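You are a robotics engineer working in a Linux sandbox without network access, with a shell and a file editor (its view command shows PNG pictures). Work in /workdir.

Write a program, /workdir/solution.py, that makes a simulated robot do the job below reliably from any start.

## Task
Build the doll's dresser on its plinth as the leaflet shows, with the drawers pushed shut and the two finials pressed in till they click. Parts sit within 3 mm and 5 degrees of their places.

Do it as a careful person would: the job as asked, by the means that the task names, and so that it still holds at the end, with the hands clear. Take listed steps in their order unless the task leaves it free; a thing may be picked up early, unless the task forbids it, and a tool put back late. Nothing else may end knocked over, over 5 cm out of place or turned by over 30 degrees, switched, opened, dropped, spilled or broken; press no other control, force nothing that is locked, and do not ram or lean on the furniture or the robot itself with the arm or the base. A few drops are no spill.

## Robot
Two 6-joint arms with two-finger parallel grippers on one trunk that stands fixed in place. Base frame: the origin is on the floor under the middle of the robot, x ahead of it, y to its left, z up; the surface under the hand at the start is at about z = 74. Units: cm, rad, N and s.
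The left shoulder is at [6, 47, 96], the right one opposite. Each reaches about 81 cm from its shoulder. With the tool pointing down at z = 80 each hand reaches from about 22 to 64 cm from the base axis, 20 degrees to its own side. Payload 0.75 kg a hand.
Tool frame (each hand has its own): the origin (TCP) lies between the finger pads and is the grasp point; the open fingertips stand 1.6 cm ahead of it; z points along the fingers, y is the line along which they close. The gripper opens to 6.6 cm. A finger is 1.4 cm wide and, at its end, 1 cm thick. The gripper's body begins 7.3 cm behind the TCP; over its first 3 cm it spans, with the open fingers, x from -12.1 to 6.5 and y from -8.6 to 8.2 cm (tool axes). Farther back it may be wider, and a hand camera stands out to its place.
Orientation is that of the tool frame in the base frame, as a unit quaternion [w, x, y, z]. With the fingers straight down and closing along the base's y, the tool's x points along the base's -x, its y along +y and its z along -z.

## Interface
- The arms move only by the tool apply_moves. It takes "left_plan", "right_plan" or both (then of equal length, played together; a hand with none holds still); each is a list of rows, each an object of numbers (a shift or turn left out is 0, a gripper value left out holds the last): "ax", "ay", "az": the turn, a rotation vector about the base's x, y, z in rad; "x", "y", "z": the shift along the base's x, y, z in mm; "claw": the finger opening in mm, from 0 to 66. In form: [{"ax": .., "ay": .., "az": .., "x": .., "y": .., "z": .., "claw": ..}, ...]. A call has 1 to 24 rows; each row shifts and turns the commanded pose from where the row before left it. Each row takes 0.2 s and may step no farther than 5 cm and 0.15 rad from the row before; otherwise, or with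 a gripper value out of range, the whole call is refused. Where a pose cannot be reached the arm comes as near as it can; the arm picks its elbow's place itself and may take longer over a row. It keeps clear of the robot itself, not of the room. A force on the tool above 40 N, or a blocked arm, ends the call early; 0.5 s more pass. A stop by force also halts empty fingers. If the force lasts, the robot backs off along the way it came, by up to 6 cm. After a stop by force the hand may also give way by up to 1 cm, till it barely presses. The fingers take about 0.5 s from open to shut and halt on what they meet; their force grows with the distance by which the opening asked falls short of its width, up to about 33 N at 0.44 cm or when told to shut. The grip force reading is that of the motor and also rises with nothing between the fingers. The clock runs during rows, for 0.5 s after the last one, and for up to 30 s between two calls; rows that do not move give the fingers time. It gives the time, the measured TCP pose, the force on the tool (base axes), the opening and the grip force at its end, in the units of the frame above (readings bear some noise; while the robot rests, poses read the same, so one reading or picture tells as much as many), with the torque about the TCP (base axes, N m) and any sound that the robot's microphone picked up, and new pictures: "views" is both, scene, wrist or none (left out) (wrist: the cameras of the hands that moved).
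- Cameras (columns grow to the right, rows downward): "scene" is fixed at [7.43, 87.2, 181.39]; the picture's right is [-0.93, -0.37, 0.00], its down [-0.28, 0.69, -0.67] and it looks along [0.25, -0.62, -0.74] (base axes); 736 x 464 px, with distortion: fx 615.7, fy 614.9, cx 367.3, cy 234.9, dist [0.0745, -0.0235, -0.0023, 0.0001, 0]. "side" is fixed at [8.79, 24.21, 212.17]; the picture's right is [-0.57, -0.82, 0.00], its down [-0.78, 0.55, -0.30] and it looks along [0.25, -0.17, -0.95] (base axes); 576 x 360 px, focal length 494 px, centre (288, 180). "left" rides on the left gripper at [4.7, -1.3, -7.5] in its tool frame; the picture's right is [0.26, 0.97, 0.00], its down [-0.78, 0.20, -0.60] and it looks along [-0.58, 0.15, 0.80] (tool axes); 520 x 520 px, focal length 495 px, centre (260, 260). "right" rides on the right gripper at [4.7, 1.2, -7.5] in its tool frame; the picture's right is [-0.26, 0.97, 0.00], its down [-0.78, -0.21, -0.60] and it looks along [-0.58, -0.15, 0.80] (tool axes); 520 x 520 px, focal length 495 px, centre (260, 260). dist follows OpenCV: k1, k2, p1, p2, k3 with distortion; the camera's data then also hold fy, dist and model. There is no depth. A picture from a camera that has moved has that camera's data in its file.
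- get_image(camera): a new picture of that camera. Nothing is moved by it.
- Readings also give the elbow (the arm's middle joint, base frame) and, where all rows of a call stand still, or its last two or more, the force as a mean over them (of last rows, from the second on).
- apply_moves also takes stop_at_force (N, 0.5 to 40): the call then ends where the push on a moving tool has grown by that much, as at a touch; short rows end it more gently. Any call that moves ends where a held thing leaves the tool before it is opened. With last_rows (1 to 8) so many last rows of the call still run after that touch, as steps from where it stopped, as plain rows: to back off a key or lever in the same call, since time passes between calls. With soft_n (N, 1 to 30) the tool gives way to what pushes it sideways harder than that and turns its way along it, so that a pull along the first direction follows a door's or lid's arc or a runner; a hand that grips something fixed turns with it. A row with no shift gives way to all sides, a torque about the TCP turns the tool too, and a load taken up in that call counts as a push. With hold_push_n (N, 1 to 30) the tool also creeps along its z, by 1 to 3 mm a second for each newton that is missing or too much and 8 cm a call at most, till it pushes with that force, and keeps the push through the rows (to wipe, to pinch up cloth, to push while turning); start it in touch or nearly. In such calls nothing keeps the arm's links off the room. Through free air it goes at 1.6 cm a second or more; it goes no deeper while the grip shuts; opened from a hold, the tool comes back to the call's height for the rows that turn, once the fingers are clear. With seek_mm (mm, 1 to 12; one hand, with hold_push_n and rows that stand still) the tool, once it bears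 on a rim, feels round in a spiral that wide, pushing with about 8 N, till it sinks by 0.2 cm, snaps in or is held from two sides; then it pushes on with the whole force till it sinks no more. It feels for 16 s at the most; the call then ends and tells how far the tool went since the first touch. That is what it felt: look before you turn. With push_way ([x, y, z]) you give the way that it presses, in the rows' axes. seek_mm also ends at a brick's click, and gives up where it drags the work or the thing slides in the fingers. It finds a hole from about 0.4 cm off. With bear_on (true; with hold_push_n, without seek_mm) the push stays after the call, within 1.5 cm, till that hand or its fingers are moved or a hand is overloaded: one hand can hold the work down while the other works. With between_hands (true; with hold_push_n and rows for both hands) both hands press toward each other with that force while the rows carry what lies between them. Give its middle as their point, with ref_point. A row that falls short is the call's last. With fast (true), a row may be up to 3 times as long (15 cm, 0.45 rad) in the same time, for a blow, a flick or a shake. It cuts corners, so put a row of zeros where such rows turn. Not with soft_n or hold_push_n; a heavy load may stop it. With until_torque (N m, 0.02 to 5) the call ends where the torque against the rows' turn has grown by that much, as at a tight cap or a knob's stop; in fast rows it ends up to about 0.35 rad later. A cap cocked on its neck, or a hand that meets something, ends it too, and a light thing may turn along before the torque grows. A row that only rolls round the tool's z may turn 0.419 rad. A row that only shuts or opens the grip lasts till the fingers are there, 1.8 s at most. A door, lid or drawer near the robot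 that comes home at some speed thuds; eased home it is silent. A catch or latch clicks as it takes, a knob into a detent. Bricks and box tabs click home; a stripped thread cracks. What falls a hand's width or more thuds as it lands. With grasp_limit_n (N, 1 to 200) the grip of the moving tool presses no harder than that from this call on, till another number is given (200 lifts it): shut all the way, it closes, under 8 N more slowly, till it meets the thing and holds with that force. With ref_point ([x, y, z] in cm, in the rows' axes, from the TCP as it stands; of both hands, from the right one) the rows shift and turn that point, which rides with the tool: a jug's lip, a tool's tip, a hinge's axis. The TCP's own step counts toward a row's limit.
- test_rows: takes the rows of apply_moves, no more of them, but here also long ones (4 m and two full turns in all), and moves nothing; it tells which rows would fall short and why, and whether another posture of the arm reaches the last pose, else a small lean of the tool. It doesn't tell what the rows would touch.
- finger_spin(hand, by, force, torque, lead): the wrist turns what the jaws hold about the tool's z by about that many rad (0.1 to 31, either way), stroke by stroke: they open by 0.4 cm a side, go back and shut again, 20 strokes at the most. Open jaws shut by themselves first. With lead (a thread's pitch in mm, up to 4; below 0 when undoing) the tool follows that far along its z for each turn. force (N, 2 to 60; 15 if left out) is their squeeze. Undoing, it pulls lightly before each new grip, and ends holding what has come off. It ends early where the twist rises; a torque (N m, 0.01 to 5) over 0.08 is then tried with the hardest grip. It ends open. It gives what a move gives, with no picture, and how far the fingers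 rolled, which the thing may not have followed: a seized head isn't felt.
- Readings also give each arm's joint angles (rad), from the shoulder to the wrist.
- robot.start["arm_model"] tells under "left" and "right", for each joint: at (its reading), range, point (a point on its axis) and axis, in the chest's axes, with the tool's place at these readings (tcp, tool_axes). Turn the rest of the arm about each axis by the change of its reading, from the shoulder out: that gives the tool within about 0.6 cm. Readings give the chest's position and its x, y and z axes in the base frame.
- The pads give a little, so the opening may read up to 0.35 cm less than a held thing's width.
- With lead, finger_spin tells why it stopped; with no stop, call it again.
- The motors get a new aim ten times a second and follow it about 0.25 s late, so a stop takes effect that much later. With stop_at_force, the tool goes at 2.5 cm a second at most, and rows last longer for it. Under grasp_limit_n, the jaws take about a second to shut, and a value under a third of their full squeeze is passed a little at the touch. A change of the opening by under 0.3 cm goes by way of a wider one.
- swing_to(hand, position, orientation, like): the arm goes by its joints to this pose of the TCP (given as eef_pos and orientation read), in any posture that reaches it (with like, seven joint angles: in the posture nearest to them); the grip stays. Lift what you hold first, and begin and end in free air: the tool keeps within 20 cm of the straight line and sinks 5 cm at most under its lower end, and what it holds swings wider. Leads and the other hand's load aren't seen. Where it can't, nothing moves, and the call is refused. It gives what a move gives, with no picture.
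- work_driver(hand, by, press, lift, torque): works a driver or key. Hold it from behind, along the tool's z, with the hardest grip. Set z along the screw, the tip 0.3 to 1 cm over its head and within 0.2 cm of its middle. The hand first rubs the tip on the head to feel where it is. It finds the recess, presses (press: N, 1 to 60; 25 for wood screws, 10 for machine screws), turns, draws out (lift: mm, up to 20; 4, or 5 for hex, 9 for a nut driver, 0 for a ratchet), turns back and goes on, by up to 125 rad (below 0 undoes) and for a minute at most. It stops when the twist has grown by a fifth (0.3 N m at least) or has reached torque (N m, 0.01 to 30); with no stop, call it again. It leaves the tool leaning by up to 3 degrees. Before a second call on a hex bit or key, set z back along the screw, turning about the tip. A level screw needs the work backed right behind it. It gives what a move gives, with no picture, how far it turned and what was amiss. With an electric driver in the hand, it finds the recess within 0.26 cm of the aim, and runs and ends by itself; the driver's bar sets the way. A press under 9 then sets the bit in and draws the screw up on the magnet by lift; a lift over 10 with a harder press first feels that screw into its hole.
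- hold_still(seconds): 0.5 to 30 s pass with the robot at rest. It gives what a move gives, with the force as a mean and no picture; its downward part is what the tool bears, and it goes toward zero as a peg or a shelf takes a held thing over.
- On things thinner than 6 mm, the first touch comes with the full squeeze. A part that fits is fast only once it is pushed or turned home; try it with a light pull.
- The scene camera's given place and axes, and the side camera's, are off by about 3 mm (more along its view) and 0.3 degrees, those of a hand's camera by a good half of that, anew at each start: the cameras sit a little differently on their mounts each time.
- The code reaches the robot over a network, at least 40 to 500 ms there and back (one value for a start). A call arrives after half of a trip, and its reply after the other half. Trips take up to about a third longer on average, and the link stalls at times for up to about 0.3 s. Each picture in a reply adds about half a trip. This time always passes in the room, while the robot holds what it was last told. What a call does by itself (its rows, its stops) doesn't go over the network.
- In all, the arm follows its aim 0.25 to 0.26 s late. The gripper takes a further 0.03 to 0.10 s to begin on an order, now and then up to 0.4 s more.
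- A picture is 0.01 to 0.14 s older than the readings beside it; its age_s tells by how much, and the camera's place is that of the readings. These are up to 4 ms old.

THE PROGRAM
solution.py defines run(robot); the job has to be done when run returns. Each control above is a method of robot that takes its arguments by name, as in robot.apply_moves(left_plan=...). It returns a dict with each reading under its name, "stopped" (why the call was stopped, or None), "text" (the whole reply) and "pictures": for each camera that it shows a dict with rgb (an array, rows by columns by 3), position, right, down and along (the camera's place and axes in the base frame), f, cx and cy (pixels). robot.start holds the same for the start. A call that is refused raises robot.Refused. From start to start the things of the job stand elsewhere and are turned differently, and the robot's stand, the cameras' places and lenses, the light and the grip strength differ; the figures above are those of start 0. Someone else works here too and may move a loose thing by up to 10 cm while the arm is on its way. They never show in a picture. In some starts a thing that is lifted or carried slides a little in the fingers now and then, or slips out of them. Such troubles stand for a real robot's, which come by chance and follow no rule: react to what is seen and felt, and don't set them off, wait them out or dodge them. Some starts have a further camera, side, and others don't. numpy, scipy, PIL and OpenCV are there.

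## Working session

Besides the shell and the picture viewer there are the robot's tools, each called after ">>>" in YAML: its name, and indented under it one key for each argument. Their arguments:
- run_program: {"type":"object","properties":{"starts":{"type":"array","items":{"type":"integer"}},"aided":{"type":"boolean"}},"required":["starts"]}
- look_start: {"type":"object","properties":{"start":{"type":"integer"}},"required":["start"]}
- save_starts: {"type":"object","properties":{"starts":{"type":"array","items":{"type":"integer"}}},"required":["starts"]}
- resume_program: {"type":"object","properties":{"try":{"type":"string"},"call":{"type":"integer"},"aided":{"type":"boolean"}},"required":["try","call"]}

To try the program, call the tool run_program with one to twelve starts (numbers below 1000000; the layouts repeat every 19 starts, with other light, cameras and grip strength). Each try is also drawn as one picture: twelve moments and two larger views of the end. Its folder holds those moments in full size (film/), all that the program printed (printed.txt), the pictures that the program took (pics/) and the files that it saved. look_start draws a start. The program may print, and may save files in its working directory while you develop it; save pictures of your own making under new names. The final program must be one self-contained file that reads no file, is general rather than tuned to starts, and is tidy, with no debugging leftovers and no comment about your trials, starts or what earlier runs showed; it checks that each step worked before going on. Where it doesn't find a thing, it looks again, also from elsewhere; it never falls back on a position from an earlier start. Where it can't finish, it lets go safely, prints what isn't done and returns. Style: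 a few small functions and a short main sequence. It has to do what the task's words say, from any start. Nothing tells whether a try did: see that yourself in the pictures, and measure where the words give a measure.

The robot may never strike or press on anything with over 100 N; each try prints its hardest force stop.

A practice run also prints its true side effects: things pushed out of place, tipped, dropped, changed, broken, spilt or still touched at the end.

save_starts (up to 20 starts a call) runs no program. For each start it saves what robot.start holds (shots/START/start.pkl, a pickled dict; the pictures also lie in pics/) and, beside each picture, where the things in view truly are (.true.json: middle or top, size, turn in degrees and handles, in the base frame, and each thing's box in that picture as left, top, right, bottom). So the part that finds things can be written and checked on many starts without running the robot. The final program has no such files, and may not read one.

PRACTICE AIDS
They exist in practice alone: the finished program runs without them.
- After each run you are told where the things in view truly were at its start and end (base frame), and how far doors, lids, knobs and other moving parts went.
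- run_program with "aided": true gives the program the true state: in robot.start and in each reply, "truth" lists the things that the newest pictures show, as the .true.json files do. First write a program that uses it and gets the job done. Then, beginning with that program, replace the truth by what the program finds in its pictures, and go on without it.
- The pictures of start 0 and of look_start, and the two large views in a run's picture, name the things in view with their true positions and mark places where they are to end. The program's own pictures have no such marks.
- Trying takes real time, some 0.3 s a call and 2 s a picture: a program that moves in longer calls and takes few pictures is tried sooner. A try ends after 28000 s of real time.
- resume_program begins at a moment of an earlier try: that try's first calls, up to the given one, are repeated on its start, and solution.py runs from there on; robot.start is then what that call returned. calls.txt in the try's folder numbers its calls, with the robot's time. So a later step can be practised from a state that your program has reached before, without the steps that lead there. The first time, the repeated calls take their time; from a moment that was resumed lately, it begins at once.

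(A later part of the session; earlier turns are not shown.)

```bash
cd /workdir && cat src/g_room.py src/h_plan.py
```

```text
# ---------------------------------------------------------------- keeping clear

BODY_BALLS = np.array([*[(-.4, y, -8.6, 2.9) for y in (-6, -3, 0, 3, 6)], (-9, 0, -11.3, 4), (-5, 0, -11.5, 2.6),
                       (-1, 0, -12, 3.8), (0, 0, -16, 3.8), (0, 0, -20, 4)])
FINGER_BALLS = np.array([(.3, .25, 1, .8), (.15, .85, -.7, 1.3), (-.1, 1.5, -3.1, 2.2), (-.2, 1.7, -5.6, 2.7)])
FINGER_POINTS = np.vstack([np.linspace(*finger_ring(z)[pair], 3 + 2 * (z < 0)) for pair in ([0, 1], [2, 3])
                           for z in (1.64, 1.25, .8, .3, -.2, -.75, -1.3, -1.9, -2.5, -3.2, -4, -4.8)])


def on_both_fingers(rows, opening):
    """Points or balls of one finger, for both fingers at each opening."""
    half = np.asarray(opening, float)[..., None, None] / 2 * np.eye(rows.shape[1])[1]
    return np.concatenate([rows + half, (rows + half) * (1, -1, 1, 1)[:rows.shape[1]]], -2)


def hand_balls(arm, T, opening, fingers=FINGER_BALLS):
    """The middles and radii of balls that cover the hand at each tool pose."""
    body = np.vstack([BODY_BALLS, (5.3, 1.4 * arm.sign, -8.2, 1.5)])
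    balls = np.concatenate([np.broadcast_to(body, (len(T), *body.shape)),
                            on_both_fingers(fingers, np.broadcast_to(opening, len(T)))], 1)
    return place(T, balls[..., :3]), balls[0, :, 3]


def link_balls(places):
    shoulder, elbow, wrist = places[:, 1], places[:, 2], places[:, 4]
    balls = [shoulder + k * (elbow - shoulder) for k in (.35, .55, .8, 1)] + [elbow + k * (wrist - elbow) for k in np.arange(1, 7) / 7]
    return np.stack(balls, 1), np.array([6] * 4 + [4.5] * 6)


def arm_balls(arm, q, opening, **fingers):
    _, places, T = arm.chain(np.reshape(q, (-1, 6)))
    (hand, hand_radii), (links, link_radii) = hand_balls(arm, T, opening, **fingers), link_balls(places)
    return np.concatenate([hand, links], 1), np.r_[hand_radii, link_radii]


def ball_gaps(first, second):
    """The gap between each set of balls of the first and each of the second."""
    (a, a_radii), (b, b_radii) = first, second
    flat_a, flat_b = np.float32(a.reshape(-1, 3)), np.float32(b.reshape(-1, 3))
    squares = np.square(flat_a).sum(1)[:, None] + np.square(flat_b).sum(1) - 2 * flat_a @ flat_b.T
    distances = np.sqrt(np.maximum(squares, 0)).reshape(*a.shape[:2], *b.shape[:2])
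    return ((distances - np.float32(b_radii)).min(3) - a_radii[:, None]).min(1)


def room(points, radii, things, far=3):
    """For each set of balls, the gap to the nearest of the things' boxes."""
    radii, flat = np.broadcast_to(radii, points.shape[:2]).ravel(), np.float32(points.reshape(-1, 3))
    gaps, axes = np.full(len(flat), float(far)), flat.T.copy()
    for thing in things:
        corners, near = place(thing.where, thing.shape.starts), np.arange(len(flat))
        for axis in (2, 1, 0):
            near = near[abs(axes[axis, near] - (corners[:, axis].max() + corners[:, axis].min()) / 2)
                        < np.ptp(corners[:, axis]) / 2 + far + radii[near]]
        local = place(inv(thing.where), flat[near]).T.copy()
        for box in thing.shape.boxes if len(near) else ():
            out = abs(local - box.mean(1)[:, None]) - np.diff(box) / 2
            distance = np.sqrt(np.square(np.maximum(out, 0)).sum(0)) + np.minimum(out.max(0), 0)
            gaps[near] = np.minimum(gaps[near], distance - radii[near])
    return gaps.reshape(points.shape[:2]).min(1)


FINE_FINGERS = np.vstack([np.c_[FINGER_POINTS, np.zeros(len(FINGER_POINTS))], FINGER_BALLS[-1:]])


def room_for_arm(arm, q, opening, things):
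    """The gap between the arm and the things, or the arm's own links, at each posture."""
    if not len(q):
        return np.zeros(0)
    points, radii = arm_balls(arm, q, opening, fingers=FINE_FINGERS)
    hand, links = points[:, :len(BODY_BALLS) + 1], points[:, -10:-3]
    own = norm(hand[:, :, None] - links[:, None], axis=3) - radii[:hand.shape[1], None] - radii[-10:-3]
    return np.minimum(room(points, radii, things), own.min((1, 2)) + 1)


def strain(q):
    """What a posture costs for being near the joints' limits."""
    margin = np.minimum(q - JOINT_RANGE[0], JOINT_RANGE[1] - q)
    return np.nan_to_num(8 * np.square(np.maximum(.35 - margin, 0)).sum(-1), nan=np.inf)


def tightness(gap, least=.03, enough=.6):
    return np.where(gap < least, np.inf, 2 * np.square(np.maximum(1 - gap / enough, 0)))


def way_through(cell, arm, goal):
    """Joint waypoints from where the arm is to goal that keep clear of everything, or None."""
    load, other, opening = cell.load(arm), cell.other(arm), arm.opening
    things = cell.obstacles() + [part for part in cell.parts if part.holder is other]
    in_the_way = arm_balls(other, other.angles, other.opening)

    def gaps(q):
        found = np.minimum(room_for_arm(arm, q, opening, things), ball_gaps(arm_balls(arm, q, opening), in_the_way)[:, 0] - .7)
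        return np.minimum(found, room(place(arm.tool(q) @ load.pose, load.shape.points), 0, things)) if load else found

    if not ball_gaps(arm_balls(arm, goal, opening), in_the_way).item() > .7:
        return None
    ends = np.array([arm.angles, goal])
    end_gaps, end_places = np.minimum(gaps(ends), 2), arm.tool(ends)[:, :3, 3]

    def clear(q):
        from_ends = norm(arm.tool(q)[:, None, :3, 3] - end_places, axis=2)
        return gaps(q) > np.minimum((end_gaps - .25 + .2 * from_ends).min(1), 2)

    def sweep(a, b):
        return abs(a - b) @ (55, 55, 40, 15, 20, 8)

    lifts = [shift(-back, 0, up) for back in (0, 4, 10) for up in (0, 3, 7, 13, 20)][1:]
    near = [arm.solve(np.array([lift @ T for lift in lifts] + [T @ shift(z=-k) for k in (3, 7)])) for T in arm.tool(ends)]
    anywhere = ends[0] + dice.random((80, 1)) * (ends[1] - ends[0]) + dice.normal((0, -.25, .1, 0, 0, 0), .25, (80, 6))
    nodes = np.vstack(near + [anywhere])
    nodes = nodes[np.isfinite(strain(nodes))]
    nodes = np.vstack([ends, nodes[clear(nodes)]])
    lengths, checked = sweep(nodes[:, None], nodes) + 6, set()
    for _ in range(150):
        before = dijkstra(lengths, indices=1, return_predecessors=True)[1]
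        if before[0] < 0:
            break
        route = [0]
        while route[-1] != 1:
            route.append(before[route[-1]])
        for a, b in set(zip(route, route[1:])) - checked:
            if not clear(np.linspace(nodes[a], nodes[b], int(lengths[a, b] / 1.3))).all():
                lengths[a, b] = lengths[b, a] = 0
                break
            checked.add((a, b))
        else:
            return nodes[route]


def travel(cell, arm, goal, opening=None):
    """Takes an arm through free air to the joint angles goal."""
    waypoints = way_through(cell, arm, goal)
    if waypoints is None:
        raise Mishap(f"no free way for the {arm.name} arm")
    pace, path = (2.2, .09) if cell.load(arm) else (3.5, .12), []
    for a, b in zip(waypoints, waypoints[1:]):
        poses = arm.tool(np.linspace(a, b, 9))
        length = sum(abs(step_to(A, B)) for A, B in zip(poses, poses[1:]))
        count = int(1.4 * max(norm(length[:3]) / pace[0], norm(length[3:]) / pace[1], abs(b - a).max() / .2)) + 2
        path += [a + share * (b - a) for share in eased(count)] + [b]
    arm.follow(path, opening=opening)


RESTING = np.array([.3, -.35, 1.9, 0, 1.5, .3])


def go_to_work(cell, arm, poses, opening=None):
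    """Takes an arm to the first of the poses in which it will work; an idle other arm makes room first."""
    other, postures = cell.other(arm), arm.solve(np.array(poses))
    if not np.isfinite(postures).all():
        raise Mishap(f"that is out of the {arm.name} arm's reach")
    gap = ball_gaps(arm_balls(arm, postures, OPEN), arm_balls(other, other.angles, OPEN)).min()
    if not cell.load(other) and (gap < 4 or way_through(cell, arm, postures[0]) is None):
        travel(cell, other, RESTING)
    travel(cell, arm, postures[0], opening)


def viewpoint(cell, arm, target, from_side, distances, beside=None):
    """Joint angles from which the arm's camera sees target past the balls beside, preferably from from_side."""
    choices = np.array(list(itertools.product(range(0, 360, 15), range(10, 90, 12), range(0, 360, 45), distances)))
    bearing, rise, roll, distance = choices.T
    cameras = shift(*target) @ turn(Z, bearing) @ turn(Y, 90 + rise) @ turn(Z, roll) @ pose(-distance[:, None] * Z)
    q = arm.solve(cameras @ inv(arm.camera.pose))
    cost = strain(q) + distance / 8 + 2 * norm(cameras[:, :3, 2] + unit(from_side), axis=1) + .3 * abs(np.nan_to_num(q) - arm.angles).sum(1)
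    best = np.argsort(cost)[:400]
    best = best[np.isfinite(cost[best])]
    cost = cost[best] + tightness(room_for_arm(arm, q[best], OPEN, cell.obstacles()), 2, 3)
    if beside and len(best):
        cost += tightness(ball_gaps(arm_balls(arm, q[best], OPEN), beside).min(1), 2.5, 6)
        marks = target + 2.5 * np.vstack([0 * Z, np.eye(3), -np.eye(3), 2 * Y, -2 * Y])
        rays = marks[:, None] + np.linspace(.05, .9, 12)[:, None] * (cameras[best, None, None, :3, 3] - marks[:, None])
        blocked = ball_gaps((rays.reshape(-1, 12, 3), np.zeros(12)), (beside[0][:1], beside[1])) < 0
        cost += 4 * blocked.reshape(len(best), -1).mean(1)
    if not np.isfinite(cost).any():
        raise Mishap(f"no view for the {arm.name} camera")
    return q[best[cost.argmin()]]


# ---------------------------------------------------------------- choosing grips

# Where a part may be pinched: the axis of closing, the width, the places, and what such a grip costs.
PINCHES = {
    "cupboard side": [(Y, .6, itertools.product((-1.4, 0, 1.2), [0], (-2, -1, 1.3, 2.6)), 0),
                      (X, 4.5, itertools.product([0], (-.3, 0, .3), (-1.5, 1.5)), 2)],
    "rack side": [(Y, .6, itertools.product((-.4, .4), [0], (-2.5, .15, 2.6, 3.3)), 0),
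                  (X, 2.4, itertools.product([0], (-.3, 0, .3), (-2.5, .15, 2.8)), 2)],
    "drawer shelf": [(X, 4.5, itertools.product([0], (-5.1, -3.2, -2, -1.1, 1.1, 2, 3.2, 5.1), (0, .3)), 0)],
    "worktop": [(X, 5.8, itertools.product([0], range(-6, 7, 2), (-.15, .15)), 0)],
    "cornice": [(X, 3.7, itertools.product([0], range(-6, 7, 2), (-.15, .15)), 0)],
    "plate shelf": [(X, 2.4, itertools.product([0], (-5, 0, 5), (-.3, 0, .3)), 0),
                    (Z, .6, itertools.product([-.65], (-3, -1.5, 0, 1.5, 3), [0]), 0)],
    "back panel": [(X, .5, [*itertools.product([0], (-3.5, 0, 3.5), (-6.5, 6.5)), *itertools.product([0], (-3.5, 3.5), (-3, 3))], 0)],
    "red drawer": [(Y, 5.5, itertools.product((-1.2, -.6, .6), [0], (-.3, .5)), 0),
                   (X, 4.5, itertools.product([.65], (-1.9, 1.9), (-.3, .5)), .5)],
    "finial": [(Y, 1.4, [(0, 0, .45)], 0)],
}
PINCHES = {name: [(axis, width, list(spots), cost) for axis, width, spots, cost in ways] for name, ways in PINCHES.items()}
PINCHES["blue drawer"] = PINCHES["red drawer"]
PAD = np.array([.33, 0, 1.2])
BACK_OFF, PUT_DOWN_COST, HANDOVER_COST = 3.5, 3, 3

Grips = collections.namedtuple("Grips", "tool width cost")
Berth = collections.namedtuple("Berth", "pose way length")
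Leg = collections.namedtuple("Leg", "arm tool width")
Plan = collections.namedtuple("Plan", "cost part leg then")


def clear_of(width):
    return np.minimum(width + 1, OPEN)


def spins(name):
    """The turns about its own axis that leave a part looking the same."""
    return turn(Z, np.arange(0, 360, 20 if name == "finial" else 360))


@functools.cache
def grips_for(name, askew):
    """The tool's poses in the part's frame at which the fingers can pinch it, squarely or also askew."""
    found, leans = [], [(np.eye(3), 0)]
    if askew and name == "back panel":
        leans += [(rotation(axis, angle), 3) for axis in (Y, Z) for angle in (-.13, .13)]
    elif askew:
        leans += [(rotation(Z, angle), 2 + 10 * abs(angle)) for angle in (-.3, -.2, -.1, .1, .2, .3)]
    for axis, width, spots, cost in PINCHES[name]:
        for spot, side, angle, (lean, more) in itertools.product(spots, (1, -1), np.radians(range(0, 360, 10)), leans):
            along = rotation(axis, angle) @ np.roll(axis, 1)
            T = pose(spot, lean @ np.c_[np.cross(side * axis, along), side * axis, along]) @ shift(*-PAD)
            found.append((T, width, cost + more + .06 * norm(spot)))
    tool, width, cost = map(np.array, zip(*found))
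    in_tool = place(inv(tool), SHAPES[name].points)
    depth = np.where(abs(in_tool[..., 0]) < 2, -in_tool[..., 2], 0).max(1).clip(0)
    return Grips(tool[depth < 4.5], width[depth < 4.5], (cost + .1 * depth)[depth < 4.5])


def grips_and_start(cell, part, berth, askew):
    """The grips on a part, and what each costs each arm to begin with; a held part has its present grip alone."""
    grips, turns = grips_for(part.name, askew), spins(part.name)
    if part.holder:
        grips = Grips(*[np.concatenate([column, [now]]) for column, now in zip(grips, (inv(part.pose), part.width, 0))])
    present = np.tile(np.arange(len(grips.tool)) == len(grips.tool) - 1, len(turns))
    grips = Grips((turns[:, None] @ grips.tool).reshape(-1, 4, 4), *np.tile(grips[1:], len(turns)))
    if part.holder:
        return grips, {arm: np.where(present & (arm is part.holder), 0, np.inf) for arm in cell.arms}
    return grips, {arm: berth_costs(arm, part.name, berth, grips, cell.obstacles(but=part)) for arm in cell.arms}


def however_spun(part, costs):
    count = len(spins(part.name))
    return {arm: np.tile(cost.reshape(count, -1).min(0), count) for arm, cost in costs.items()}


def berth_costs(arm, name, berth, grips, things=None, among=True, opening=OPEN):
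    """What each grip costs for taking a part from a berth or bringing it there; without things, by reach alone."""
    cost, tried = np.full(len(grips.tool), np.inf), np.flatnonzero(np.broadcast_to(among, len(grips.tool)))
    tried = tried[np.isfinite(strain(arm.solve(berth.pose @ grips.tool[tried])))]
    at, width = berth.pose @ grips.tool[tried], grips.width[tried]
    visits = [(at @ shift(z=-BACK_OFF), np.maximum(opening, clear_of(width))), (at @ shift(z=-1.5), clear_of(width)), (at, clear_of(width))]
    visits += [(shift(*-berth.way * berth.length * share) @ at, width) for share in (.3, .6, 1)]
    q = arm.solve(np.array([T for T, _ in visits]))
    looking_up = np.maximum((at @ arm.camera.pose)[:, 2, 2] + .4, 0)
    cost[tried] = strain(q).max(0) + looking_up + np.where(np.ptp(np.nan_to_num(q), axis=0).max(1) < 1.5, 0, np.inf)
    for k in (2, 0, 5, 1, 3, 4) if things else ():
        left = np.isfinite(cost[tried])
        gaps = room_for_arm(arm, q[k, left], visits[k][1][left], things + [Thing(name, berth.pose)] * (k < 3))
        cost[tried[left]] += tightness(gaps) / 3
    return cost


def free_berths(cell, part, liking):
    """Places on the mat where the part could be laid down, at the three spots with most room and liking."""
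    spots = np.array([(x, y, 1) for x in range(-17, 6) for y in range(-31, 32)], float)
    things, berths = cell.obstacles(but=part), []
    holders = SHAPES["mat"].boxes[1:]
    space = norm(np.maximum(abs(spots[:, None] - holders.mean(2)) - np.ptp(holders, axis=2) / 2, 0), axis=2).min(1)
    merit = np.minimum(space, room(spots[:, None], 0, things[2:], 7)) + liking(spots)
    for _ in range(3):
        spot = spots[merit.argmax()]
        merit[norm(spots - spot, axis=1) < 6] = -np.inf
        for T in resting_poses(part.shape, 30):
            T = shift(*spot[:2]) @ T
            points = place(T, part.shape.points)
            if on_mat(points, -.5) and room(np.maximum(points, (-np.inf, -np.inf, .6))[None], 0, things)[0] > .5:
                berths.append(Berth(T, -Z, 2.5))
    return berths


def handover_costs(giver, taker, grips, given, taken):
    """What it costs for the two hands to hold the part at once, for each pair of grips."""
    balls = [hand_balls(arm, grips.tool[which], clear_of(grips.width[which])) for arm, which in ((giver, given), (taker, taken))]
    facing = grips.tool[given, :3, 2] @ grips.tool[taken, :3, 2].T
    return HANDOVER_COST + tightness(ball_gaps(*balls), 1.2, 3.5) + np.where(facing < .5, abs(facing + .2), np.inf)


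def one_more_leg(cell, part, grips, to_go, so_far, berths):
    """The cost to the goal of each arm and grip, if the part is regripped once more, and how that is done."""
    costs = {arm: np.full(len(grips.tool), np.inf) for arm in cell.arms}
    how = {arm: np.full(len(grips.tool), None) for arm in cell.arms}

    def offer(arm, cost, ways):
        for index in np.flatnonzero(cost + grips.cost < costs[arm]):
            costs[arm][index], how[arm][index] = cost[index] + grips.cost[index], ways(index)

    for giver in cell.arms:
        taker, given = cell.other(giver), np.flatnonzero(np.isfinite(so_far[giver]))
        taken = np.argsort(to_go[taker])[:min(400, np.isfinite(to_go[taker]).sum())]
        if len(given) and len(taken) and part.name != "finial":
            pairs = np.full((len(grips.tool), len(taken)), np.inf)
            for some in np.array_split(given, len(given) // 100 + 1):
                pairs[some] = handover_costs(giver, taker, grips, some, taken) + to_go[taker][taken]
            best = taken[pairs.argmin(1)]
            offer(giver, pairs.min(1), lambda index: Leg(taker, grips.tool[best[index]], grips.width[best[index]]))

    def by_way_of(berth, things):
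        downward = (berth.pose @ grips.tool)[:, 2, 2] < -.3
        onward = min((berth_costs(arm, part.name, berth, grips, things, downward & np.isfinite(to_go[arm])) + to_go[arm]).min()
                     for arm in cell.arms)
        return {arm: PUT_DOWN_COST + onward + berth_costs(
            arm, part.name, berth, grips, things, downward & np.isfinite(so_far[arm] + onward)) for arm in cell.arms}

    hopes = [min((cost + so_far[arm]).min() for arm, cost in by_way_of(berth, None).items()) for berth in berths]
    for k in np.argsort(hopes)[:min(12, np.isfinite(hopes).sum())]:
        for arm, cost in by_way_of(berths[k], cell.obstacles(but=part)).items():
            offer(arm, cost, lambda index: berths[k])
    return costs, how


def way_up(part):
    return Berth(part.where, -Z, max(2.2, 3.5 - place(part.where, part.shape.starts)[:, 2].min()))


def way_out(part, step):
    """The berth in which a part lies: it comes out of the dresser as it went in, and else upward."""
    offset = part.where[:3, 3] - step.goal[:3, 3]
    if norm(np.cross(offset, step.way)) < .8 and -offset @ step.way < step.gates[0]:
        return Berth(part.where, step.way, step.gates[0] + 1 + offset @ step.way)
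    return way_up(part)


def plan(cell, part, step, askew=False):
    """The cheapest way of a part to its goal: the grip to begin with, and what to do with it:
    a Leg to hand it over to, a Berth to lay it in, or None to fit it in."""
    grips, so_far = grips_and_start(cell, part, way_out(part, step), askew)
    grips = grips._replace(cost=grips.cost + cell.setbacks * dice.random(len(grips.cost)))
    goal = Berth(shift(*-step.way * step.short) @ step.goal, step.way, step.gates[0] + 1.2 - step.short)
    off_line = norm(np.cross(place(grips.tool, PAD[None])[:, 0], step.way), axis=1)
    to_go = {arm: berth_costs(arm, part.name, goal, grips, cell.obstacles(but=part), opening=0) + grips.cost + .2 * off_line
             for arm in cell.arms}
    how, options = {arm: np.full(len(grips.tool), None) for arm in cell.arms}, []
    for legs in (1, 2, 3):
        for arm, cost in (to_go if part.holder else however_spun(part, to_go)).items():
            k = (so_far[arm] + cost).argmin()
            options.append(Plan(so_far[arm][k] + cost[k], part, Leg(arm, grips.tool[k], grips.width[k]), how[arm][k]))
        best = min(options, key=lambda option: option.cost)
        if best.cost < 3.5 * legs + 1 or legs == 3:
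            return best
        if legs == 1:
            later = however_spun(part, to_go)
            berths = free_berths(cell, part, lambda at: -.15 * np.max([norm(at - arm.base[:3, 3], axis=1) for arm in cell.arms], 0))
        else:
            anyhow = {arm: np.zeros(len(grips.tool)) for arm in cell.arms}
            later = however_spun(part, one_more_leg(cell, part, grips, later, anyhow, berths)[0])
        to_go, how = one_more_leg(cell, part, grips, later, so_far, berths)


def plan_aside(cell, part):
    """The cheapest way to lay a part that is in the way somewhere else, the same side up."""
    grips, so_far = grips_and_start(cell, part, way_up(part), False)
    options = [Plan(np.inf, part, None, None)]
    for berth in free_berths(cell, part, lambda at: .5 * np.minimum(norm(at - part.where[:3, 3], axis=1), 16)):
        for arm in cell.arms if berth.pose[2, :3] @ part.where[2, :3] > .9 else ():
            cost = so_far[arm] + grips.cost + berth_costs(
                arm, part.name, berth, grips, cell.obstacles(but=part), np.isfinite(so_far[arm]))
            options.append(Plan(cost.min(), part, Leg(arm, grips.tool[cost.argmin()], grips.width[cost.argmin()]), berth))
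    return min(options, key=lambda option: option.cost)


def in_the_way(cell, parts, step):
    """A loose thing on the mat without which one of these parts could be brought to its goal."""
    known = cell.parts
    lying = [thing for thing in known if thing.doubt is ON_MAT and thing not in parts]
    for thing in sorted(lying, key=lambda thing: norm(thing.where[:2, 3] - (-8, 0))):
        cell.parts = [part for part in known if part is not thing]
        cost = min(plan(cell, part, step).cost for part in parts)
        cell.parts = known
        if np.isfinite(cost):
            return thing
```

```bash
cd /workdir && cat src/i_skills.py src/j_main.py
```

```text
# ---------------------------------------------------------------- looking for parts

LOOKOUTS = [(-7, 22), (-7, -24), (-9, 3), (-7, -8), (4, 20), (4, -20), (-18, 26), (-18, -26), (-18, 0), (6, 0),
            (-4, 38), (-4, -38)]
FROM_ABOVE, FROM_ASIDE = np.array([-.5, -.3, 1]), np.array([-1, -.4, .5])


def check(cell, *arms):
    """Looks; a part that has gone from its place on the mat is sought in the same pictures."""
    views = cell.look(*arms)
    gone = [part for part in cell.parts if part.missed and part.doubt is ON_MAT]
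    for part in gone:
        cell.parts.remove(part)
    for view in views if gone else ():
        cell.search(view)
    return views


def look_down_on(cell, x, y):
    """Looks at a place of the mat with the nearer of the free hands."""
    arm = min(cell.arms, key=lambda arm: abs(arm.base[1, 3] - y) + 100 * bool(cell.load(arm)))
    posture = viewpoint(cell, arm, np.array([x, y, 0.]), FROM_ABOVE * (1, arm.sign, 1), (34, 40))
    go_to_work(cell, arm, [arm.tool(posture)], OPEN)
    view, = check(cell, arm)
    if arm.camera.pose is arm.camera.home:
        cell.calibrate(view)
    cell.search(view)


def survey(cell):
    """Looks over the mat, place by place, till all parts are known."""
    for x, y in LOOKOUTS:
        if cell.lost:
            look_down_on(cell, x, y)


def watch_from_aside(cell, arm, point, poses):
    """Brings the other hand's camera to where it sees a point while the arm works in these poses."""
    watcher, postures = cell.other(arm), arm.solve(np.array([*poses, arm.where]))
    if not np.isfinite(postures).all():
        raise Mishap(f"that is out of the {arm.name} arm's reach")
    side, beside = FROM_ASIDE * (1, watcher.sign, 1), arm_balls(arm, postures, OPEN)
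    travel(cell, watcher, viewpoint(cell, watcher, point, side, (20, 24, 29, 35), beside), OPEN)


def refind(cell, views, part, guesses):
    """Tries other poses for a part whose edges fit poorly; tells whether it is seen then."""
    if not part.clearly_seen:
        rivals = [Thing(part.name, T, 4 * part.doubt, part.holder) for T in [part.pose, *guesses]]
        for best in cell.fitting(views, rivals, but=part)[:1]:
            if best.merit > part.merit:
                part.pose, part.edges_found, part.edges_in_view = best.pose, best.edges_found, best.edges_in_view
    return part.seen


def check_hold(cell, part, *arms):
    """Finds how a part sits in the fingers, by these arms' cameras or both; tells how far it has slid."""
    views = check(cell, *arms or cell.arms)
    slides = [shift(x, 0, z) for x, z in ((.6, 0), (-.6, 0), (0, .6), (0, 1.2), (.6, .8), (-.6, .8))]
    swings = [turn(Y, angle) for angle in (10, -10, 20, -20, 35, -35)]
    if not refind(cell, views, part, [shift(*PAD) @ slip @ shift(*-PAD) @ part.home for slip in slides + swings]):
        raise Mishap(f"the {part.name} is not to be seen in the {part.holder.name} hand")
    slip, part.home = norm(part.from_home() * (1, 1, 1, 4, 4, 4)), part.pose
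    return slip


# ---------------------------------------------------------------- handling

def take(cell, part, leg, then=()):
    """Closes a hand on a part, where it lies or where the other hand holds it."""
    arm, planned, name = leg.arm, part.where, part.name

    def tool(before):
        return part.where @ leg.tool @ shift(z=-before)

    go_to_work(cell, arm, [tool(BACK_OFF), tool(0), *then], OPEN)
    for _ in range(3):
        if part.holder:
            check_hold(cell, part)
        else:
            views = check(cell, arm)
            if part in cell.parts and not part.seen:
                cell.parts.remove(part)
                cell.search(views[0])
        if part not in cell.parts or part.name != name or norm(step_to(planned, part.where) * (1, 1, 1, 6, 6, 6)) > 2:
            raise Mishap(f"the {name} is not where it was")
        if norm(step_to(arm.where, tool(BACK_OFF))[:3]) < 1:
            break
        arm.go(tool(BACK_OFF))
    arm.go(tool(1.5), clear_of(leg.width))
    arm.settle(tool(1.4), .25, 2)
    arm.slide(tool(0))
    arm.settle(tool(0), .15, 2)
    if norm(step_to(arm.where, tool(0))[:3]) > .45:
        raise Mishap(f"the fingers do not get round the {name}")
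    arm.grip(0)
    if not leg.width - .4 < arm.opening < leg.width + .7:
        raise Mishap(f"the fingers closed to {arm.opening} cm on the {name}")


def back_off(arm, width):
    arm.grip(clear_of(width))
    arm.slide(arm.where @ shift(z=-1.2))
    arm.go(arm.where @ shift(z=1.2 - BACK_OFF))


def hold(part, leg):
    part.expect(inv(leg.tool), GRIPPED, leg.arm)
    part.width = leg.width


def pick_up(cell, part, leg, berth):
    lift = shift(*-berth.way * berth.length)
    take(cell, part, leg, [lift @ part.where @ leg.tool])
    hold(part, leg)
    leg.arm.slide(lift @ leg.arm.where)
    if abs(leg.tool[:3, 1]).max() < .999 and part.name != "finial":
        part.doubt = ASKEW
        check_hold(cell, part, leg.arm)
        part.doubt = GRIPPED


def let_go(part):
    arm = part.holder
    part.expect(part.where, LET_GO)
    back_off(arm, part.width)


def meeting(cell, part, leg):
    """The holder's joint angles at which the other hand can best take the part over."""
    giver, count = part.holder, 6000
    tools = np.array([inv(part.pose), leg.tool])
    middle = np.mean([arm.base[:3, 3] for arm in cell.arms], 0)
    at = np.c_[dice.uniform(-17, -8, count), middle[1] + dice.uniform(-8, 8, count), dice.uniform(9, 20, count)]
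    poses = pose(at, Rotation.random(count, random_state=dice).as_matrix()) @ shift(*-tools[:, :3, 3].mean(0))
    visits = [(arm, arm.solve(poses @ tool @ shift(z=-back))) for arm, tool in zip((giver, leg.arm), tools) for back in (0, BACK_OFF)]
    cost = sum(strain(q) + .05 * np.square(np.nan_to_num(q[:, 3])) for _, q in visits) + at[:, 2] / 10
    cost += sum(np.maximum((poses @ tool @ arm.camera.pose)[:, 2, 2] + .4, 0) for arm, tool in zip((giver, leg.arm), tools))
    best = np.argsort(cost)[:min(200, np.isfinite(cost).sum())]
    if len(best):
        gaps = [room_for_arm(arm, q[best], OPEN, cell.obstacles()) for arm, q in visits]
        gaps.append(room(place(poses[best], part.shape.points), 0, cell.obstacles()))
        gaps.append(.8 + ball_gaps(arm_balls(giver, visits[0][1][best], clear_of(part.width)),
                                   arm_balls(leg.arm, visits[2][1][best], clear_of(leg.width))).diagonal())
        cost = cost[best] + tightness(np.min(gaps, 0), 1.8, 3)
        if np.isfinite(cost).any():
            return visits[0][1][best[cost.argmin()]]
    raise Mishap(f"the hands cannot meet with the {part.name}")


def hand_over(cell, part, leg):
    giver, width = part.holder, part.width
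    go_to_work(cell, giver, [giver.tool(meeting(cell, part, leg))])
    check_hold(cell, part, giver)
    take(cell, part, leg)
    hold(part, leg)
    back_off(giver, width)


def lay_down(cell, part, berth):
    arm = part.holder

    def tool(above):
        return shift(z=above) @ berth.pose @ inv(part.pose)

    go_to_work(cell, arm, [tool(berth.length), tool(0) @ shift(z=-BACK_OFF), tool(0)])
    if check_hold(cell, part, arm) > 1:
        raise Mishap(f"the {part.name} has shifted in the fingers")
    arm.go(tool(.5))
    arm.slide(tool(-.15))
    let_go(part)
    part.expect(pose((*part.pose[:2, 3], berth.pose[2, 3]), berth.pose[:3, :3]), ON_MAT)


# ---------------------------------------------------------------- joining

def joints(cell, step):
    """For each mate of a step, the point where the part will touch it, and how far that lies off its place."""
    for mate in cell.parts:
        if mate.name == step.mates and mate.goal is not None:
            point = np.clip(place(inv(mate.goal), step.goal[:3, 3]), mate.shape.low, mate.shape.high)
            yield place(mate.goal, point), place(mate.pose, point) - place(mate.goal, point)


def target(cell, step):
    """The step's goal, shifted as the parts are that it meets."""
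    return shift(*np.mean([off for _, off in joints(cell, step)], 0)) @ step.goal


def still_to_go(cell, part, step):
    """How far the part is from home along its way, at the joint where it is farthest."""
    return max((point + off - place(part.where @ inv(step.goal), point)) @ step.way for point, off in joints(cell, step))


def in_line(cell, part, step):
    """Whether a part lies in its joints, be it not yet home."""
    step_left = step_to(part.where, target(cell, step))
    askew = norm(np.cross(part.where[:3, 2], Z)) if part.name == "finial" else norm(step_left[3:])
    return norm(np.cross(step_left[:3], step.way)) < .3 and askew < .09 and -.3 < still_to_go(cell, part, step) < step.gates[-1] - .2


def meeting_point(part, step):
    return step.goal[:3, 3] + step.way * ((part.shape.starts @ step.way).max() - step.gates[0])


def fit_in(cell, part, step):
    """Leads a held part through its gates, while the other hand's camera watches too."""
    arm = part.holder

    def tool(before):
        return shift(*-step.way * before) @ target(cell, step) @ inv(part.pose)

    def look():
        if check_hold(cell, part) > .7:
            raise Mishap(f"the {part.name} has shifted in the fingers")

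    def passes(gate):
        arm.slide(tool(gate + .45))
        arm.settle(tool(gate + .45), tries=2)
        arm.slide(tool(gate - .5), min(step.force, 1.5) * step.way)
        look()
        if still_to_go(cell, part, step) < gate - .25:
            return True
        arm.slide(shift(*-step.way * (gate + .6 - step_to(part.where, step.goal)[:3] @ step.way)) @ arm.where)
        look()

    poses = [tool(step.short), tool(step.short) @ shift(z=-BACK_OFF), tool(step.gates[0] + 1.2)]
    watch_from_aside(cell, arm, meeting_point(part, step), poses)
    travel(cell, arm, arm.solve(poses[-1]))
    look()
    for gate in step.gates:
        if still_to_go(cell, part, step) > gate - .25 and not any(passes(gate) for _ in range(6)):
            raise Mishap(f"the {part.name} does not go in")
    arm.slide(tool(step.short), step.force * step.way)
    look()
    let_go(part)


@functools.cache
def pokes():
    """Poses of a shut hand whose fingertips are at the origin and point more or less along z."""
    return np.array([turn(Z, bearing) @ turn(Y, tilt) @ turn(Z, roll - bearing) @ shift(-.33, 0, -1.7)
                     for tilt in (0, 15, 30, 45) for bearing in range(0, 360, 45 if tilt else 360) for roll in range(0, 360, 30)])


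def press(cell, part, step, force):
    """Pushes a part home with shut fingers."""
    facing = turn(Y, 90 if step.way[0] else 180) @ pokes()

    def tool(part_at, before):
        return shift(*place(part_at, step.spot) - before * step.way) @ facing

    options = []
    for arm in cell.arms:
        start, end = arm.solve(tool(part.where, 1.5)), arm.solve(tool(step.goal, .5))
        cost = strain(start) + strain(end) + 3 - 3 * facing[:, :3, 2] @ step.way + .5 * abs(np.nan_to_num(start) - arm.angles).sum(1)
        fine = np.isfinite(cost)
        cost[fine] += tightness(room_for_arm(arm, start[fine], .6, cell.obstacles()), .3, 1.2)
        cost[fine] += tightness(room_for_arm(arm, end[fine], .6, cell.obstacles(but=part) + [Thing(part.name, step.goal)]), .2, .5)
        options.append((cost.min(), arm, cost.argmin()))
    cost, arm, choice = min(options, key=lambda option: option[0])
    if not np.isfinite(cost):
        raise Mishap(f"no fingertip gets at the {part.name}")
    facing = facing[choice]
    watch_from_aside(cell, arm, place(part.where, step.spot), [tool(step.goal, 0), tool(part.where, 1.5)])
    travel(cell, arm, arm.solve(tool(part.where, 1.5)), 0)
    check(cell, *cell.arms)
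    arm.settle(tool(part.where, .6), .15)
    arm.slide(tool(target(cell, step), -.1), force * step.way)
    arm.slide(tool(target(cell, step), 1.5))
    part.expect(shift(*step.way * (step_to(part.where, target(cell, step))[:3] @ step.way)) @ part.where, LET_GO)
# ---------------------------------------------------------------- the job

ATTEMPTS = 8


def loose(cell, name):
    return [part for part in cell.parts if part.name == name and part.goal is None]


def choose(cell, step):
    """The best plan for one of the loose parts of the step's kind, or else for a thing in its way."""
    parts = [part for part in loose(cell, step.name) if part.holder] or loose(cell, step.name)
    if not parts:
        raise Mishap(f"no {step.name} is to be seen")
    for askew in (False, True):
        best = min((plan(cell, part, step, askew) for part in parts), key=lambda option: option.cost)
        if np.isfinite(best.cost):
            return best
        hindrance = None if parts[0].holder or askew else in_the_way(cell, parts, step)
        if hindrance and np.isfinite((best := plan_aside(cell, hindrance)).cost):
            return best
    raise Mishap(f"the {step.name} cannot be gripped as it lies")


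def bring(cell, step):
    """Takes a loose part of the step's kind to its place, regripping it on the way as needed."""
    for _ in range(9):
        if not any(part.holder for part in cell.parts):
            survey(cell)
        _, part, leg, then = choose(cell, step)
        if part.name != step.name:
            pick_up(cell, part, leg, way_up(part))
            lay_down(cell, part, then)
        elif not part.holder:
            pick_up(cell, part, leg, way_out(part, step))
        else:
            hold(part, leg)
            if then is None:
                fit_in(cell, part, step)
                return part
            (hand_over if isinstance(then, Leg) else lay_down)(cell, part, then)
    raise Mishap(f"the {step.name} gets no nearer")


def seat(cell, part, step):
    """Looks whether a part that was let go is home, and pushes it there if it isn't."""
    for attempt in range(4):
        views = check(cell, *cell.arms)
        guesses = [shift(*-step.way * back) @ part.home for back in (.4, .8, 1.3, 1.8)]
        if not (refind(cell, views, part, guesses) and in_line(cell, part, step)):
            raise Mishap(f"the {part.name} is not in its joints")
        if still_to_go(cell, part, step) < .15:
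            part.goal, part.doubt = step.goal, IN_PLACE
            part.home = part.pose if part.name == "finial" else step.goal
            return
        part.home = part.pose
        press(cell, part, step, max(step.force, .5) * (1 + attempt / 2))
    raise Mishap(f"the {part.name} does not go home")


def recover(cell, step):
    """Gets the hands clear of what they touch after a mishap, and makes sure of what they hold."""
    for arm in cell.arms:
        part, things = cell.load(arm), cell.obstacles() + [part for part in cell.parts if part.holder]
        if not part and room_for_arm(arm, arm.angles[None], arm.opening, things)[0] < .8:
            back_off(arm, arm.opening)
    for part in [part for part in cell.parts if part.holder]:
        try:
            check_hold(cell, part)
        except Mishap:
            cell.parts.remove(part)
        if norm(part.where[:3, 3] - step.goal[:3, 3]) < step.gates[0] + 1:
            berth = way_out(part, step)
            part.holder.slide(shift(*-berth.way * berth.length) @ part.holder.where)
    for arm in cell.arms if cell.setbacks > 1 else ():
        if not cell.load(arm):
            travel(cell, arm, RESTING)


def build(cell, step):
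    for cell.setbacks in range(ATTEMPTS):
        try:
            if cell.setbacks:
                recover(cell, step)
            started = [part for part in loose(cell, step.name) if not part.holder and in_line(cell, part, step)]
            seat(cell, started[0] if started else bring(cell, step), step)
            return True
        except (Mishap, cell.robot.Refused) as trouble:
            print(f"{step.name}: {trouble}")


def run(robot):
    cell = Cell(robot, find_kit(robot.start["pictures"]["scene"]))
    for x, y in LOOKOUTS[:2]:
        look_down_on(cell, x, y)
    for step in STEPS:
        if not build(cell, step):
            break
```

```bash
cd /workdir && cat dev/log.py build.py ed.py lib.py resume.py; cat tmp/t2.py; ls runs | tail -20
```

```text
import pickle, time, traceback, zlib, base64
np.set_printoptions(linewidth=220, suppress=True, precision=2)
DEV = dict(calls=0, looks=0, t=0, moves=[], truth=[])


class Spy:
    def __init__(self, robot):
        self.r, self.start, self.Refused = robot, robot.start, robot.Refused

    def __getattr__(self, name):
        if name.startswith('__') or name == 'r': raise AttributeError(name)
        def call(**k):
            reply = getattr(self.r, name)(**k)
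            DEV['calls'] += 1
            DEV['t'] = reply.get('t', DEV['t'])
            if reply.get('truth'): DEV['truth'] = reply['truth']
            if name != 'get_image':
                extra = [l for l in reply['text'].splitlines() if not l.startswith(('left', 'right', 'chest', 't:'))]
                if extra or reply['stopped']: say('   !!', name, reply['stopped'], extra, {k: v for k, v in reply.items() if 'force' in k or 'sound' in k} if reply['stopped'] else '')
            return reply
        return call


LOG = []


def say(*a):
    line = ' '.join(map(str, (f"[{DEV['calls']} {DEV['t']:.0f}s]", *a)))
    LOG.append(line)
    with open('log.txt', 'a') as f: f.write(line + '\n')


_print = print
def print(*a, **k):
    say('PRINT', *a)
    DEV.setdefault('printed', []).append(' '.join(map(str, a)))


def fmt(v):
    v = np.asarray(v)
    return ' '.join(f'{x * 10:+.1f}' for x in v[:3]) + ('|' + ' '.join(f'{np.degrees(x):+.1f}' for x in v[3:]) if len(v) > 3 else '')


def state_of(cell):
    robot = cell.robot
    cell.robot = None
    for a in cell.arms: a.robot = None
    ids = {id(b): i for i, b in enumerate(cell.arms)}
    def thing(t): return {k: (ids[id(v)] if k == 'holder' and v is not None else v) for k, v in t.__dict__.items()}
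    out = {k: ([thing(t) for t in v] if k in ('parts', 'fixtures', 'keep_off') else v) for k, v in cell.__dict__.items() if k != 'arms'}
    out['arms'] = [{k: (thing(v) if k == 'camera' else v) for k, v in a.__dict__.items()} for a in cell.arms]
    out = pickle.dumps(out)
    cell.robot = robot
    for a in cell.arms: a.robot = robot
    return out


def cell_of(data, robot):
    d = pickle.loads(data)
    cell = Cell.__new__(Cell)
    arms = [Arm.__new__(Arm) for _ in range(2)]
    def thing(k):
        t = Thing(k['name'], k['pose']); t.__dict__.update(k)
        if t.holder is not None: t.holder = arms[t.holder]
        for D in (ON_MAT, IN_PLACE, IN_HOLDER, LET_GO, GRIPPED, ASKEW):
            if t.doubt is not None and np.array_equal(D, t.doubt): t.doubt = D
        return t
    for a, k in zip(arms, d['arms']):
        a.__dict__.update(k); a.camera = thing(k['camera']); a.robot = robot
    cell.__dict__.update({k: ([thing(t) for t in v] if k in ('parts', 'fixtures', 'keep_off') else v) for k, v in d.items()})
    cell.arms, cell.robot, cell.setbacks = arms, robot, d.get('setbacks', 0)
    return cell


def true_pose(cell, part):
    names = {'worktop': 'dresser worktop', 'red drawer': 'red doll drawer', 'blue drawer': 'blue doll drawer'}
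    c = [t for t in DEV['truth'] if t['name'] == names.get(part.name, part.name)]
    if not c: return ''
    kit = cell.arms[0].kit[:3, 3]
    o = np.array([54 + 5 * round((kit[0] - 54) / 5), 7.5 + 5 * round((kit[1] - 7.5) / 5), 76.5])
    t = min(c, key=lambda t: norm(np.array(t['centre']) - o - part.where[:3, 3]))
    return f" true-est {fmt(np.array(t['centre']) - o - part.where[:3, 3])} yaw {t['yaw'] + 90:.0f} tilt {t['tilt']}"


_look, _photo, _send, _follow = Cell.look, Cell.photo, Arm.send, Arm.follow


def look(cell, *arms):
    before, tools, poses = state_of(cell), [a.where for a in arms], {id(p): p.pose for p in cell.parts}
    t0 = time.process_time()
    views = _look(cell, *arms)
    DEV['looks'] += 1
    pickle.dump(dict(truth=DEV['truth'], calls=DEV['calls'], before=before, after=state_of(cell), arms=[a.name for a in arms], f=[v.f for v in views],
                     jpg=[cv2.imencode('.jpg', v.rgb, [cv2.IMWRITE_JPEG_QUALITY, 95, cv2.IMWRITE_JPEG_SAMPLING_FACTOR, cv2.IMWRITE_JPEG_SAMPLING_FACTOR_444])[1] for v in views]), open(f"look{DEV['looks']:03d}.pkl", 'wb'))
    everything = cell.parts + cell.fixtures
    say(f" look{DEV['looks']}", *[f'{a.name[0]} {fmt(step_to(T, a.where))}' for a, T in zip(arms, tools)],
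        f"all {sum(p.edges_found for p in everything):.0f}/{sum(p.edges_in_view for p in everything):.0f}",
        *[f'MISSED {p.name} {p.edges_found:.0f}/{p.edges_in_view:.0f}' for p in cell.parts if p.missed])
    p = DEV.get('part')
    if p in cell.parts:
        step = DEV.get('step')
        togo = f" togo {still_to_go(cell, p, step):.2f} off {fmt(step_to(target(cell, step), p.where))}" if step and norm(p.where[:3, 3] - step.goal[:3, 3]) < step.gates[0] + 2 else f" at {p.where[:3, 3]} {np.degrees(step_to(np.eye(4), p.where)[3:]).round(1)}"
        say(f"     {p.name} {p.edges_found:.0f}/{p.edges_in_view:.0f}{togo} changed {fmt(step_to(poses[id(p)], p.pose))}" + true_pose(cell, p))
        for m in cell.parts:
            if m.goal is not None and norm(m.from_home() * (1, 1, 1, 6, 6, 6)) > .17: say(f"        mate {m.name} {m.goal[:3, 3]} {m.edges_found:.0f}/{m.edges_in_view:.0f} off {fmt(m.from_home())}" + true_pose(cell, m))
    DEV['moves'].append(('look', [(a.name, a.reading, a.error, a.doubt) for a in arms]))
    return views


def follow(arm, path, force=None, opening=None, **k):
    start, trim = arm.angles, arm.trim
    reply = _follow(arm, path, force, opening, **k)
    DEV['moves'].append(('move', arm.name, start, np.array(path), arm.order, arm.reading, arm.error, force, trim, DEV.get('phase'), reply[arm.name + '_ft_force']))
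    if DEV.get('loud', 1) and DEV.get('phase') != 'travel':
        say(f"       {arm.name[0]} move {fmt(step_to(arm.tool(start), arm.tool(path[-1]))[:3])} miss {fmt(step_to(arm.tool(path[-1]), arm.where))} F {reply[arm.name + '_ft_force']} open {arm.opening}/{reply[arm.name + '_grip_force']}", '' if force is None or not force.any() else f'push {norm(force)}')
    return reply


Cell.look, Arm.follow = look, follow


def traced(name, show=lambda *a, **k: ''):
    inner = globals()[name]
    def outer(*a, **k):
        phase, DEV['phase'] = DEV.get('phase'), name
        for x in a:
            if isinstance(x, Thing): DEV['part'] = x
        if show: say(name, show(*a, **k))
        try:
            return inner(*a, **k)
        except Mishap as e:
            say('   MISHAP in', name, e)
            raise
        finally:
            DEV['phase'] = phase
    globals()[name] = outer


def leg_text(leg):
    return f"{leg.arm.name} w{leg.width} at {place(leg.tool, PAD).round(1)} z{leg.tool[:3, 2].round(2)} cam{leg.tool[:3, 0].round(1)}"


traced('travel', None)
traced('take', lambda c, p, l, *_: f'{p.name} at {p.where[:3, 3]} {leg_text(l)}')
traced('fit_in', lambda c, p, s: f'{p.name} to {s.goal[:3, 3]}')
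traced('hand_over')
traced('lay_down', lambda c, p, b: f'{b.pose[:3, 3]} {b.pose[:3, :3].round(1).tolist()}')
traced('let_go')
traced('look_down_on', lambda c, x, y: f'{x} {y}')
traced('press', lambda c, p, s, f: f'{p.name} {f}')
traced('seat')
traced('recover')
_build = build


def build(cell, step):
    index = [s is step for s in STEPS].index(True)
    pickle.dump(dict(state=state_of(cell), calls=DEV['calls'], index=index), open(f'state{index:02d}.pkl', 'wb'))
    say(f'=== STEP {index} {step.name}')
    DEV['step'], DEV['index'] = step, index
    try:
        return _build(cell, step)
    finally:
        pickle.dump(DEV['moves'], open('moves.pkl', 'wb'))


_run = run


def run(robot):
    t0 = time.time()
    try:
        globals().get('dev_run', _run)(Spy(robot))
    except Exception:
        print(traceback.format_exc()[-900:])
    pickle.dump(DEV['moves'], open('moves.pkl', 'wb'))
    say('real', round(time.time() - t0), 'cpu', round(time.process_time()))
    _print(LOG[-1], 'step', DEV.get('index'), '|', ' | '.join(DEV.get('printed', []))[-500:])
"""build.py [dev-file ...]: concatenates src/*.py (and dev files) into solution.py"""
import glob,sys
def source(extra=()):
    parts=[open(f).read().strip('\n') for f in sorted(glob.glob('/workdir/src/*.py'))+list(extra)]
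    return '\n\n\n'.join(parts)+'\n'
if __name__=='__main__':
    s=source(sys.argv[1:]); open('/workdir/solution.py','w').write(s); print(len(s.splitlines()),'lines')
def sub(f,a,b,n=1):
    f='/workdir/'+f; s=open(f).read(); assert s.count(a)>=1,(f,a); open(f,'w').write(s.replace(a,b) if n==0 else s.replace(a,b,n))
import build as _b
open('/workdir/tmp/_lib.py','w').write(_b.source())
exec(compile(_b.source(),'/workdir/tmp/_lib.py','exec'))
from tools import load,truth,save,sheet,hcat,up
import pickle,time,sys
np.set_printoptions(linewidth=200,suppress=True,precision=2)
OFF={0:(0,0),8:(0,0),11:(0,0),1:(-5,0),3:(0,5),15:(0,5),17:(0,5),4:(-5,10),6:(5,10),7:(0,-5),16:(0,-5),18:(5,0)}
def origin(s):
    o=OFF.get(s%19,(-5,-5)); return np.array([54+o[0],7.5+o[1],76.5])
class Fake:
    class Refused(Exception): pass
    def __init__(s,start): s.start=start
def overlay(view,things,k=2,rot=True):
    e=visible_edges(view,things); t,w=match(view,things,e,3); at=view.project(edge_points(things,e))
    im=cv2.resize(view.rgb,None,fx=k,fy=k,interpolation=cv2.INTER_CUBIC)
    for u,o,w in zip(at,norm(t-at,axis=1),w):
        cv2.circle(im,tuple(np.round(((u+.5)*k-.5)*8).astype(int).tolist()),8 if k>1 else 5,(0,255,255) if o<1 and w>.05 else (255,0,255),-1,cv2.LINE_AA,3)
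    h=cv2.resize(draw(view,things).hidden.astype(np.uint8),None,fx=k,fy=k,interpolation=cv2.INTER_NEAREST)
    cv2.drawContours(im,cv2.findContours(h,cv2.RETR_LIST,cv2.CHAIN_APPROX_NONE)[0],-1,(255,128,0),1)
    return np.rot90(im,2) if rot else im
"""resume.py RUN:INDEX [RUN:INDEX ...] [steps=a,b,c] : builds a solution that goes on from saved states"""
import sys,glob,pickle,base64,zlib,os
states={}; steps=None; extra=[]
for a in sys.argv[1:]:
    if a.startswith('steps='): steps=eval(a[6:]+','); continue
    if a.endswith('.py'): extra.append(a); continue
    r,i=a.split(':'); d=sorted(glob.glob(f'runs/{r}*'))[0]
    st=pickle.load(open(f'{d}/state{int(i):02d}.pkl','rb'))
    print(os.path.basename(d),'call',st['calls'])
    states[a]=(st['calls'],st['index'],base64.b64encode(zlib.compress(st['state'])).decode())
open('dev/x.py','w').write(f'''STATES = {states!r}
def dev_run(robot):
    options = [(cell_of(zlib.decompress(base64.b64decode(data)), robot), calls, index) for calls, index, data in STATES.values()]
    cell, DEV['calls'], index = min(options, key=lambda o: sum(norm(a.reading - np.delete(robot.start[a.name + '_joint angles'], 2)) for a in o[0].arms))
    if 'dev_go' in globals(): return dev_go(cell, index)
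    for k in {steps!r} or range(index, len(STEPS)):
        if not build(cell, STEPS[k]): break
''')
os.system('python3 build.py dev/log.py dev/x.py '+' '.join(extra))
import sys,os; sys.path.insert(0,'/workdir'); os.environ['OMP_NUM_THREADS']='1'; os.environ['OPENBLAS_NUM_THREADS']='1'
from lib import *
def mkcell(s):
    c=Cell(Fake(load(s)),shift(*origin(s)))
    for t in truth(s):
        if 'doll' in t['name']: c.parts.append(Thing(t['name'].replace('doll ',''),shift(*(np.array(t['centre'])-origin(s)+(0,0,.03)))@turn(Z,t['yaw']+90),ON_MAT))
    return c
def desc(P,leg):
    T=P@leg.tool; sp=place(leg.tool,PAD)
    f=lambda v:','.join(f'{x+0:.1f}'.replace('0.','.').replace('-.0','0').replace('.0','0') if abs(x)<1 else f'{x:.1f}' for x in v)
    return f"{leg.arm.name[0].upper()}[{leg.width} @{f(sp)} z{f(leg.tool[:3,2])}]"
def sim(s):
    c=mkcell(s); lines=[]
    for i,step in enumerate(STEPS):
        t=time.time(); out=''; first=None
        for _ in range(9):
            try: pl=choose(c,step)
            except Mishap as e: out+=' FAIL '+str(e); p=loose(c,step.name)[0]; break
            cost,p,leg,nxt=pl; first=first if first is not None else cost
            if p.name!=step.name or (isinstance(nxt,Berth) and p not in [q for q in loose(c,step.name)]):
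                out+=f' ASIDE {p.name} {p.pose[:2,3].round(0)}->{nxt.pose[:2,3].round(0)} '; p.expect(nxt.pose,ON_MAT); first=None; continue
            if not p.holder: out+=desc(p.where,leg); hold(p,leg); continue
            hold(p,leg)
            if nxt is None: break
            if isinstance(nxt,Leg): out+=' >hand> '+desc(p.where,nxt); hold(p,nxt)
            else: out+=f' >down {nxt.pose[:2,3].round(0)} up{nxt.pose[2,:3].round(0)}> '; p.expect(nxt.pose,ON_MAT)
        else: out+=' LOOP'
        p.expect(step.goal,IN_PLACE); p.goal=step.goal
        if ALL or first is None or first>2.5 or 'FAIL' in out or '>' in out: lines.append(f'{s} {i} {step.name:13s} {first or 0:.1f} {out} ({time.time()-t:.0f}s)')
    return '\n'.join(lines)
ALL='-a' in sys.argv
if __name__=='__main__':
    with multiprocessing.Pool(2) as P:
        for r in P.imap(sim,[int(a) for a in sys.argv[1:] if a[0]!='-']): print(r,flush=True)
006_start0
007_start1
007_start2
007_start3
008_start0
008_start2
008_start4
008_start7
009_start0
009_start1
009_start2
009_start3
009_start4
009_start7
010_start0
010_start2
010_start4
010_start7
011_start2
011_start4
```

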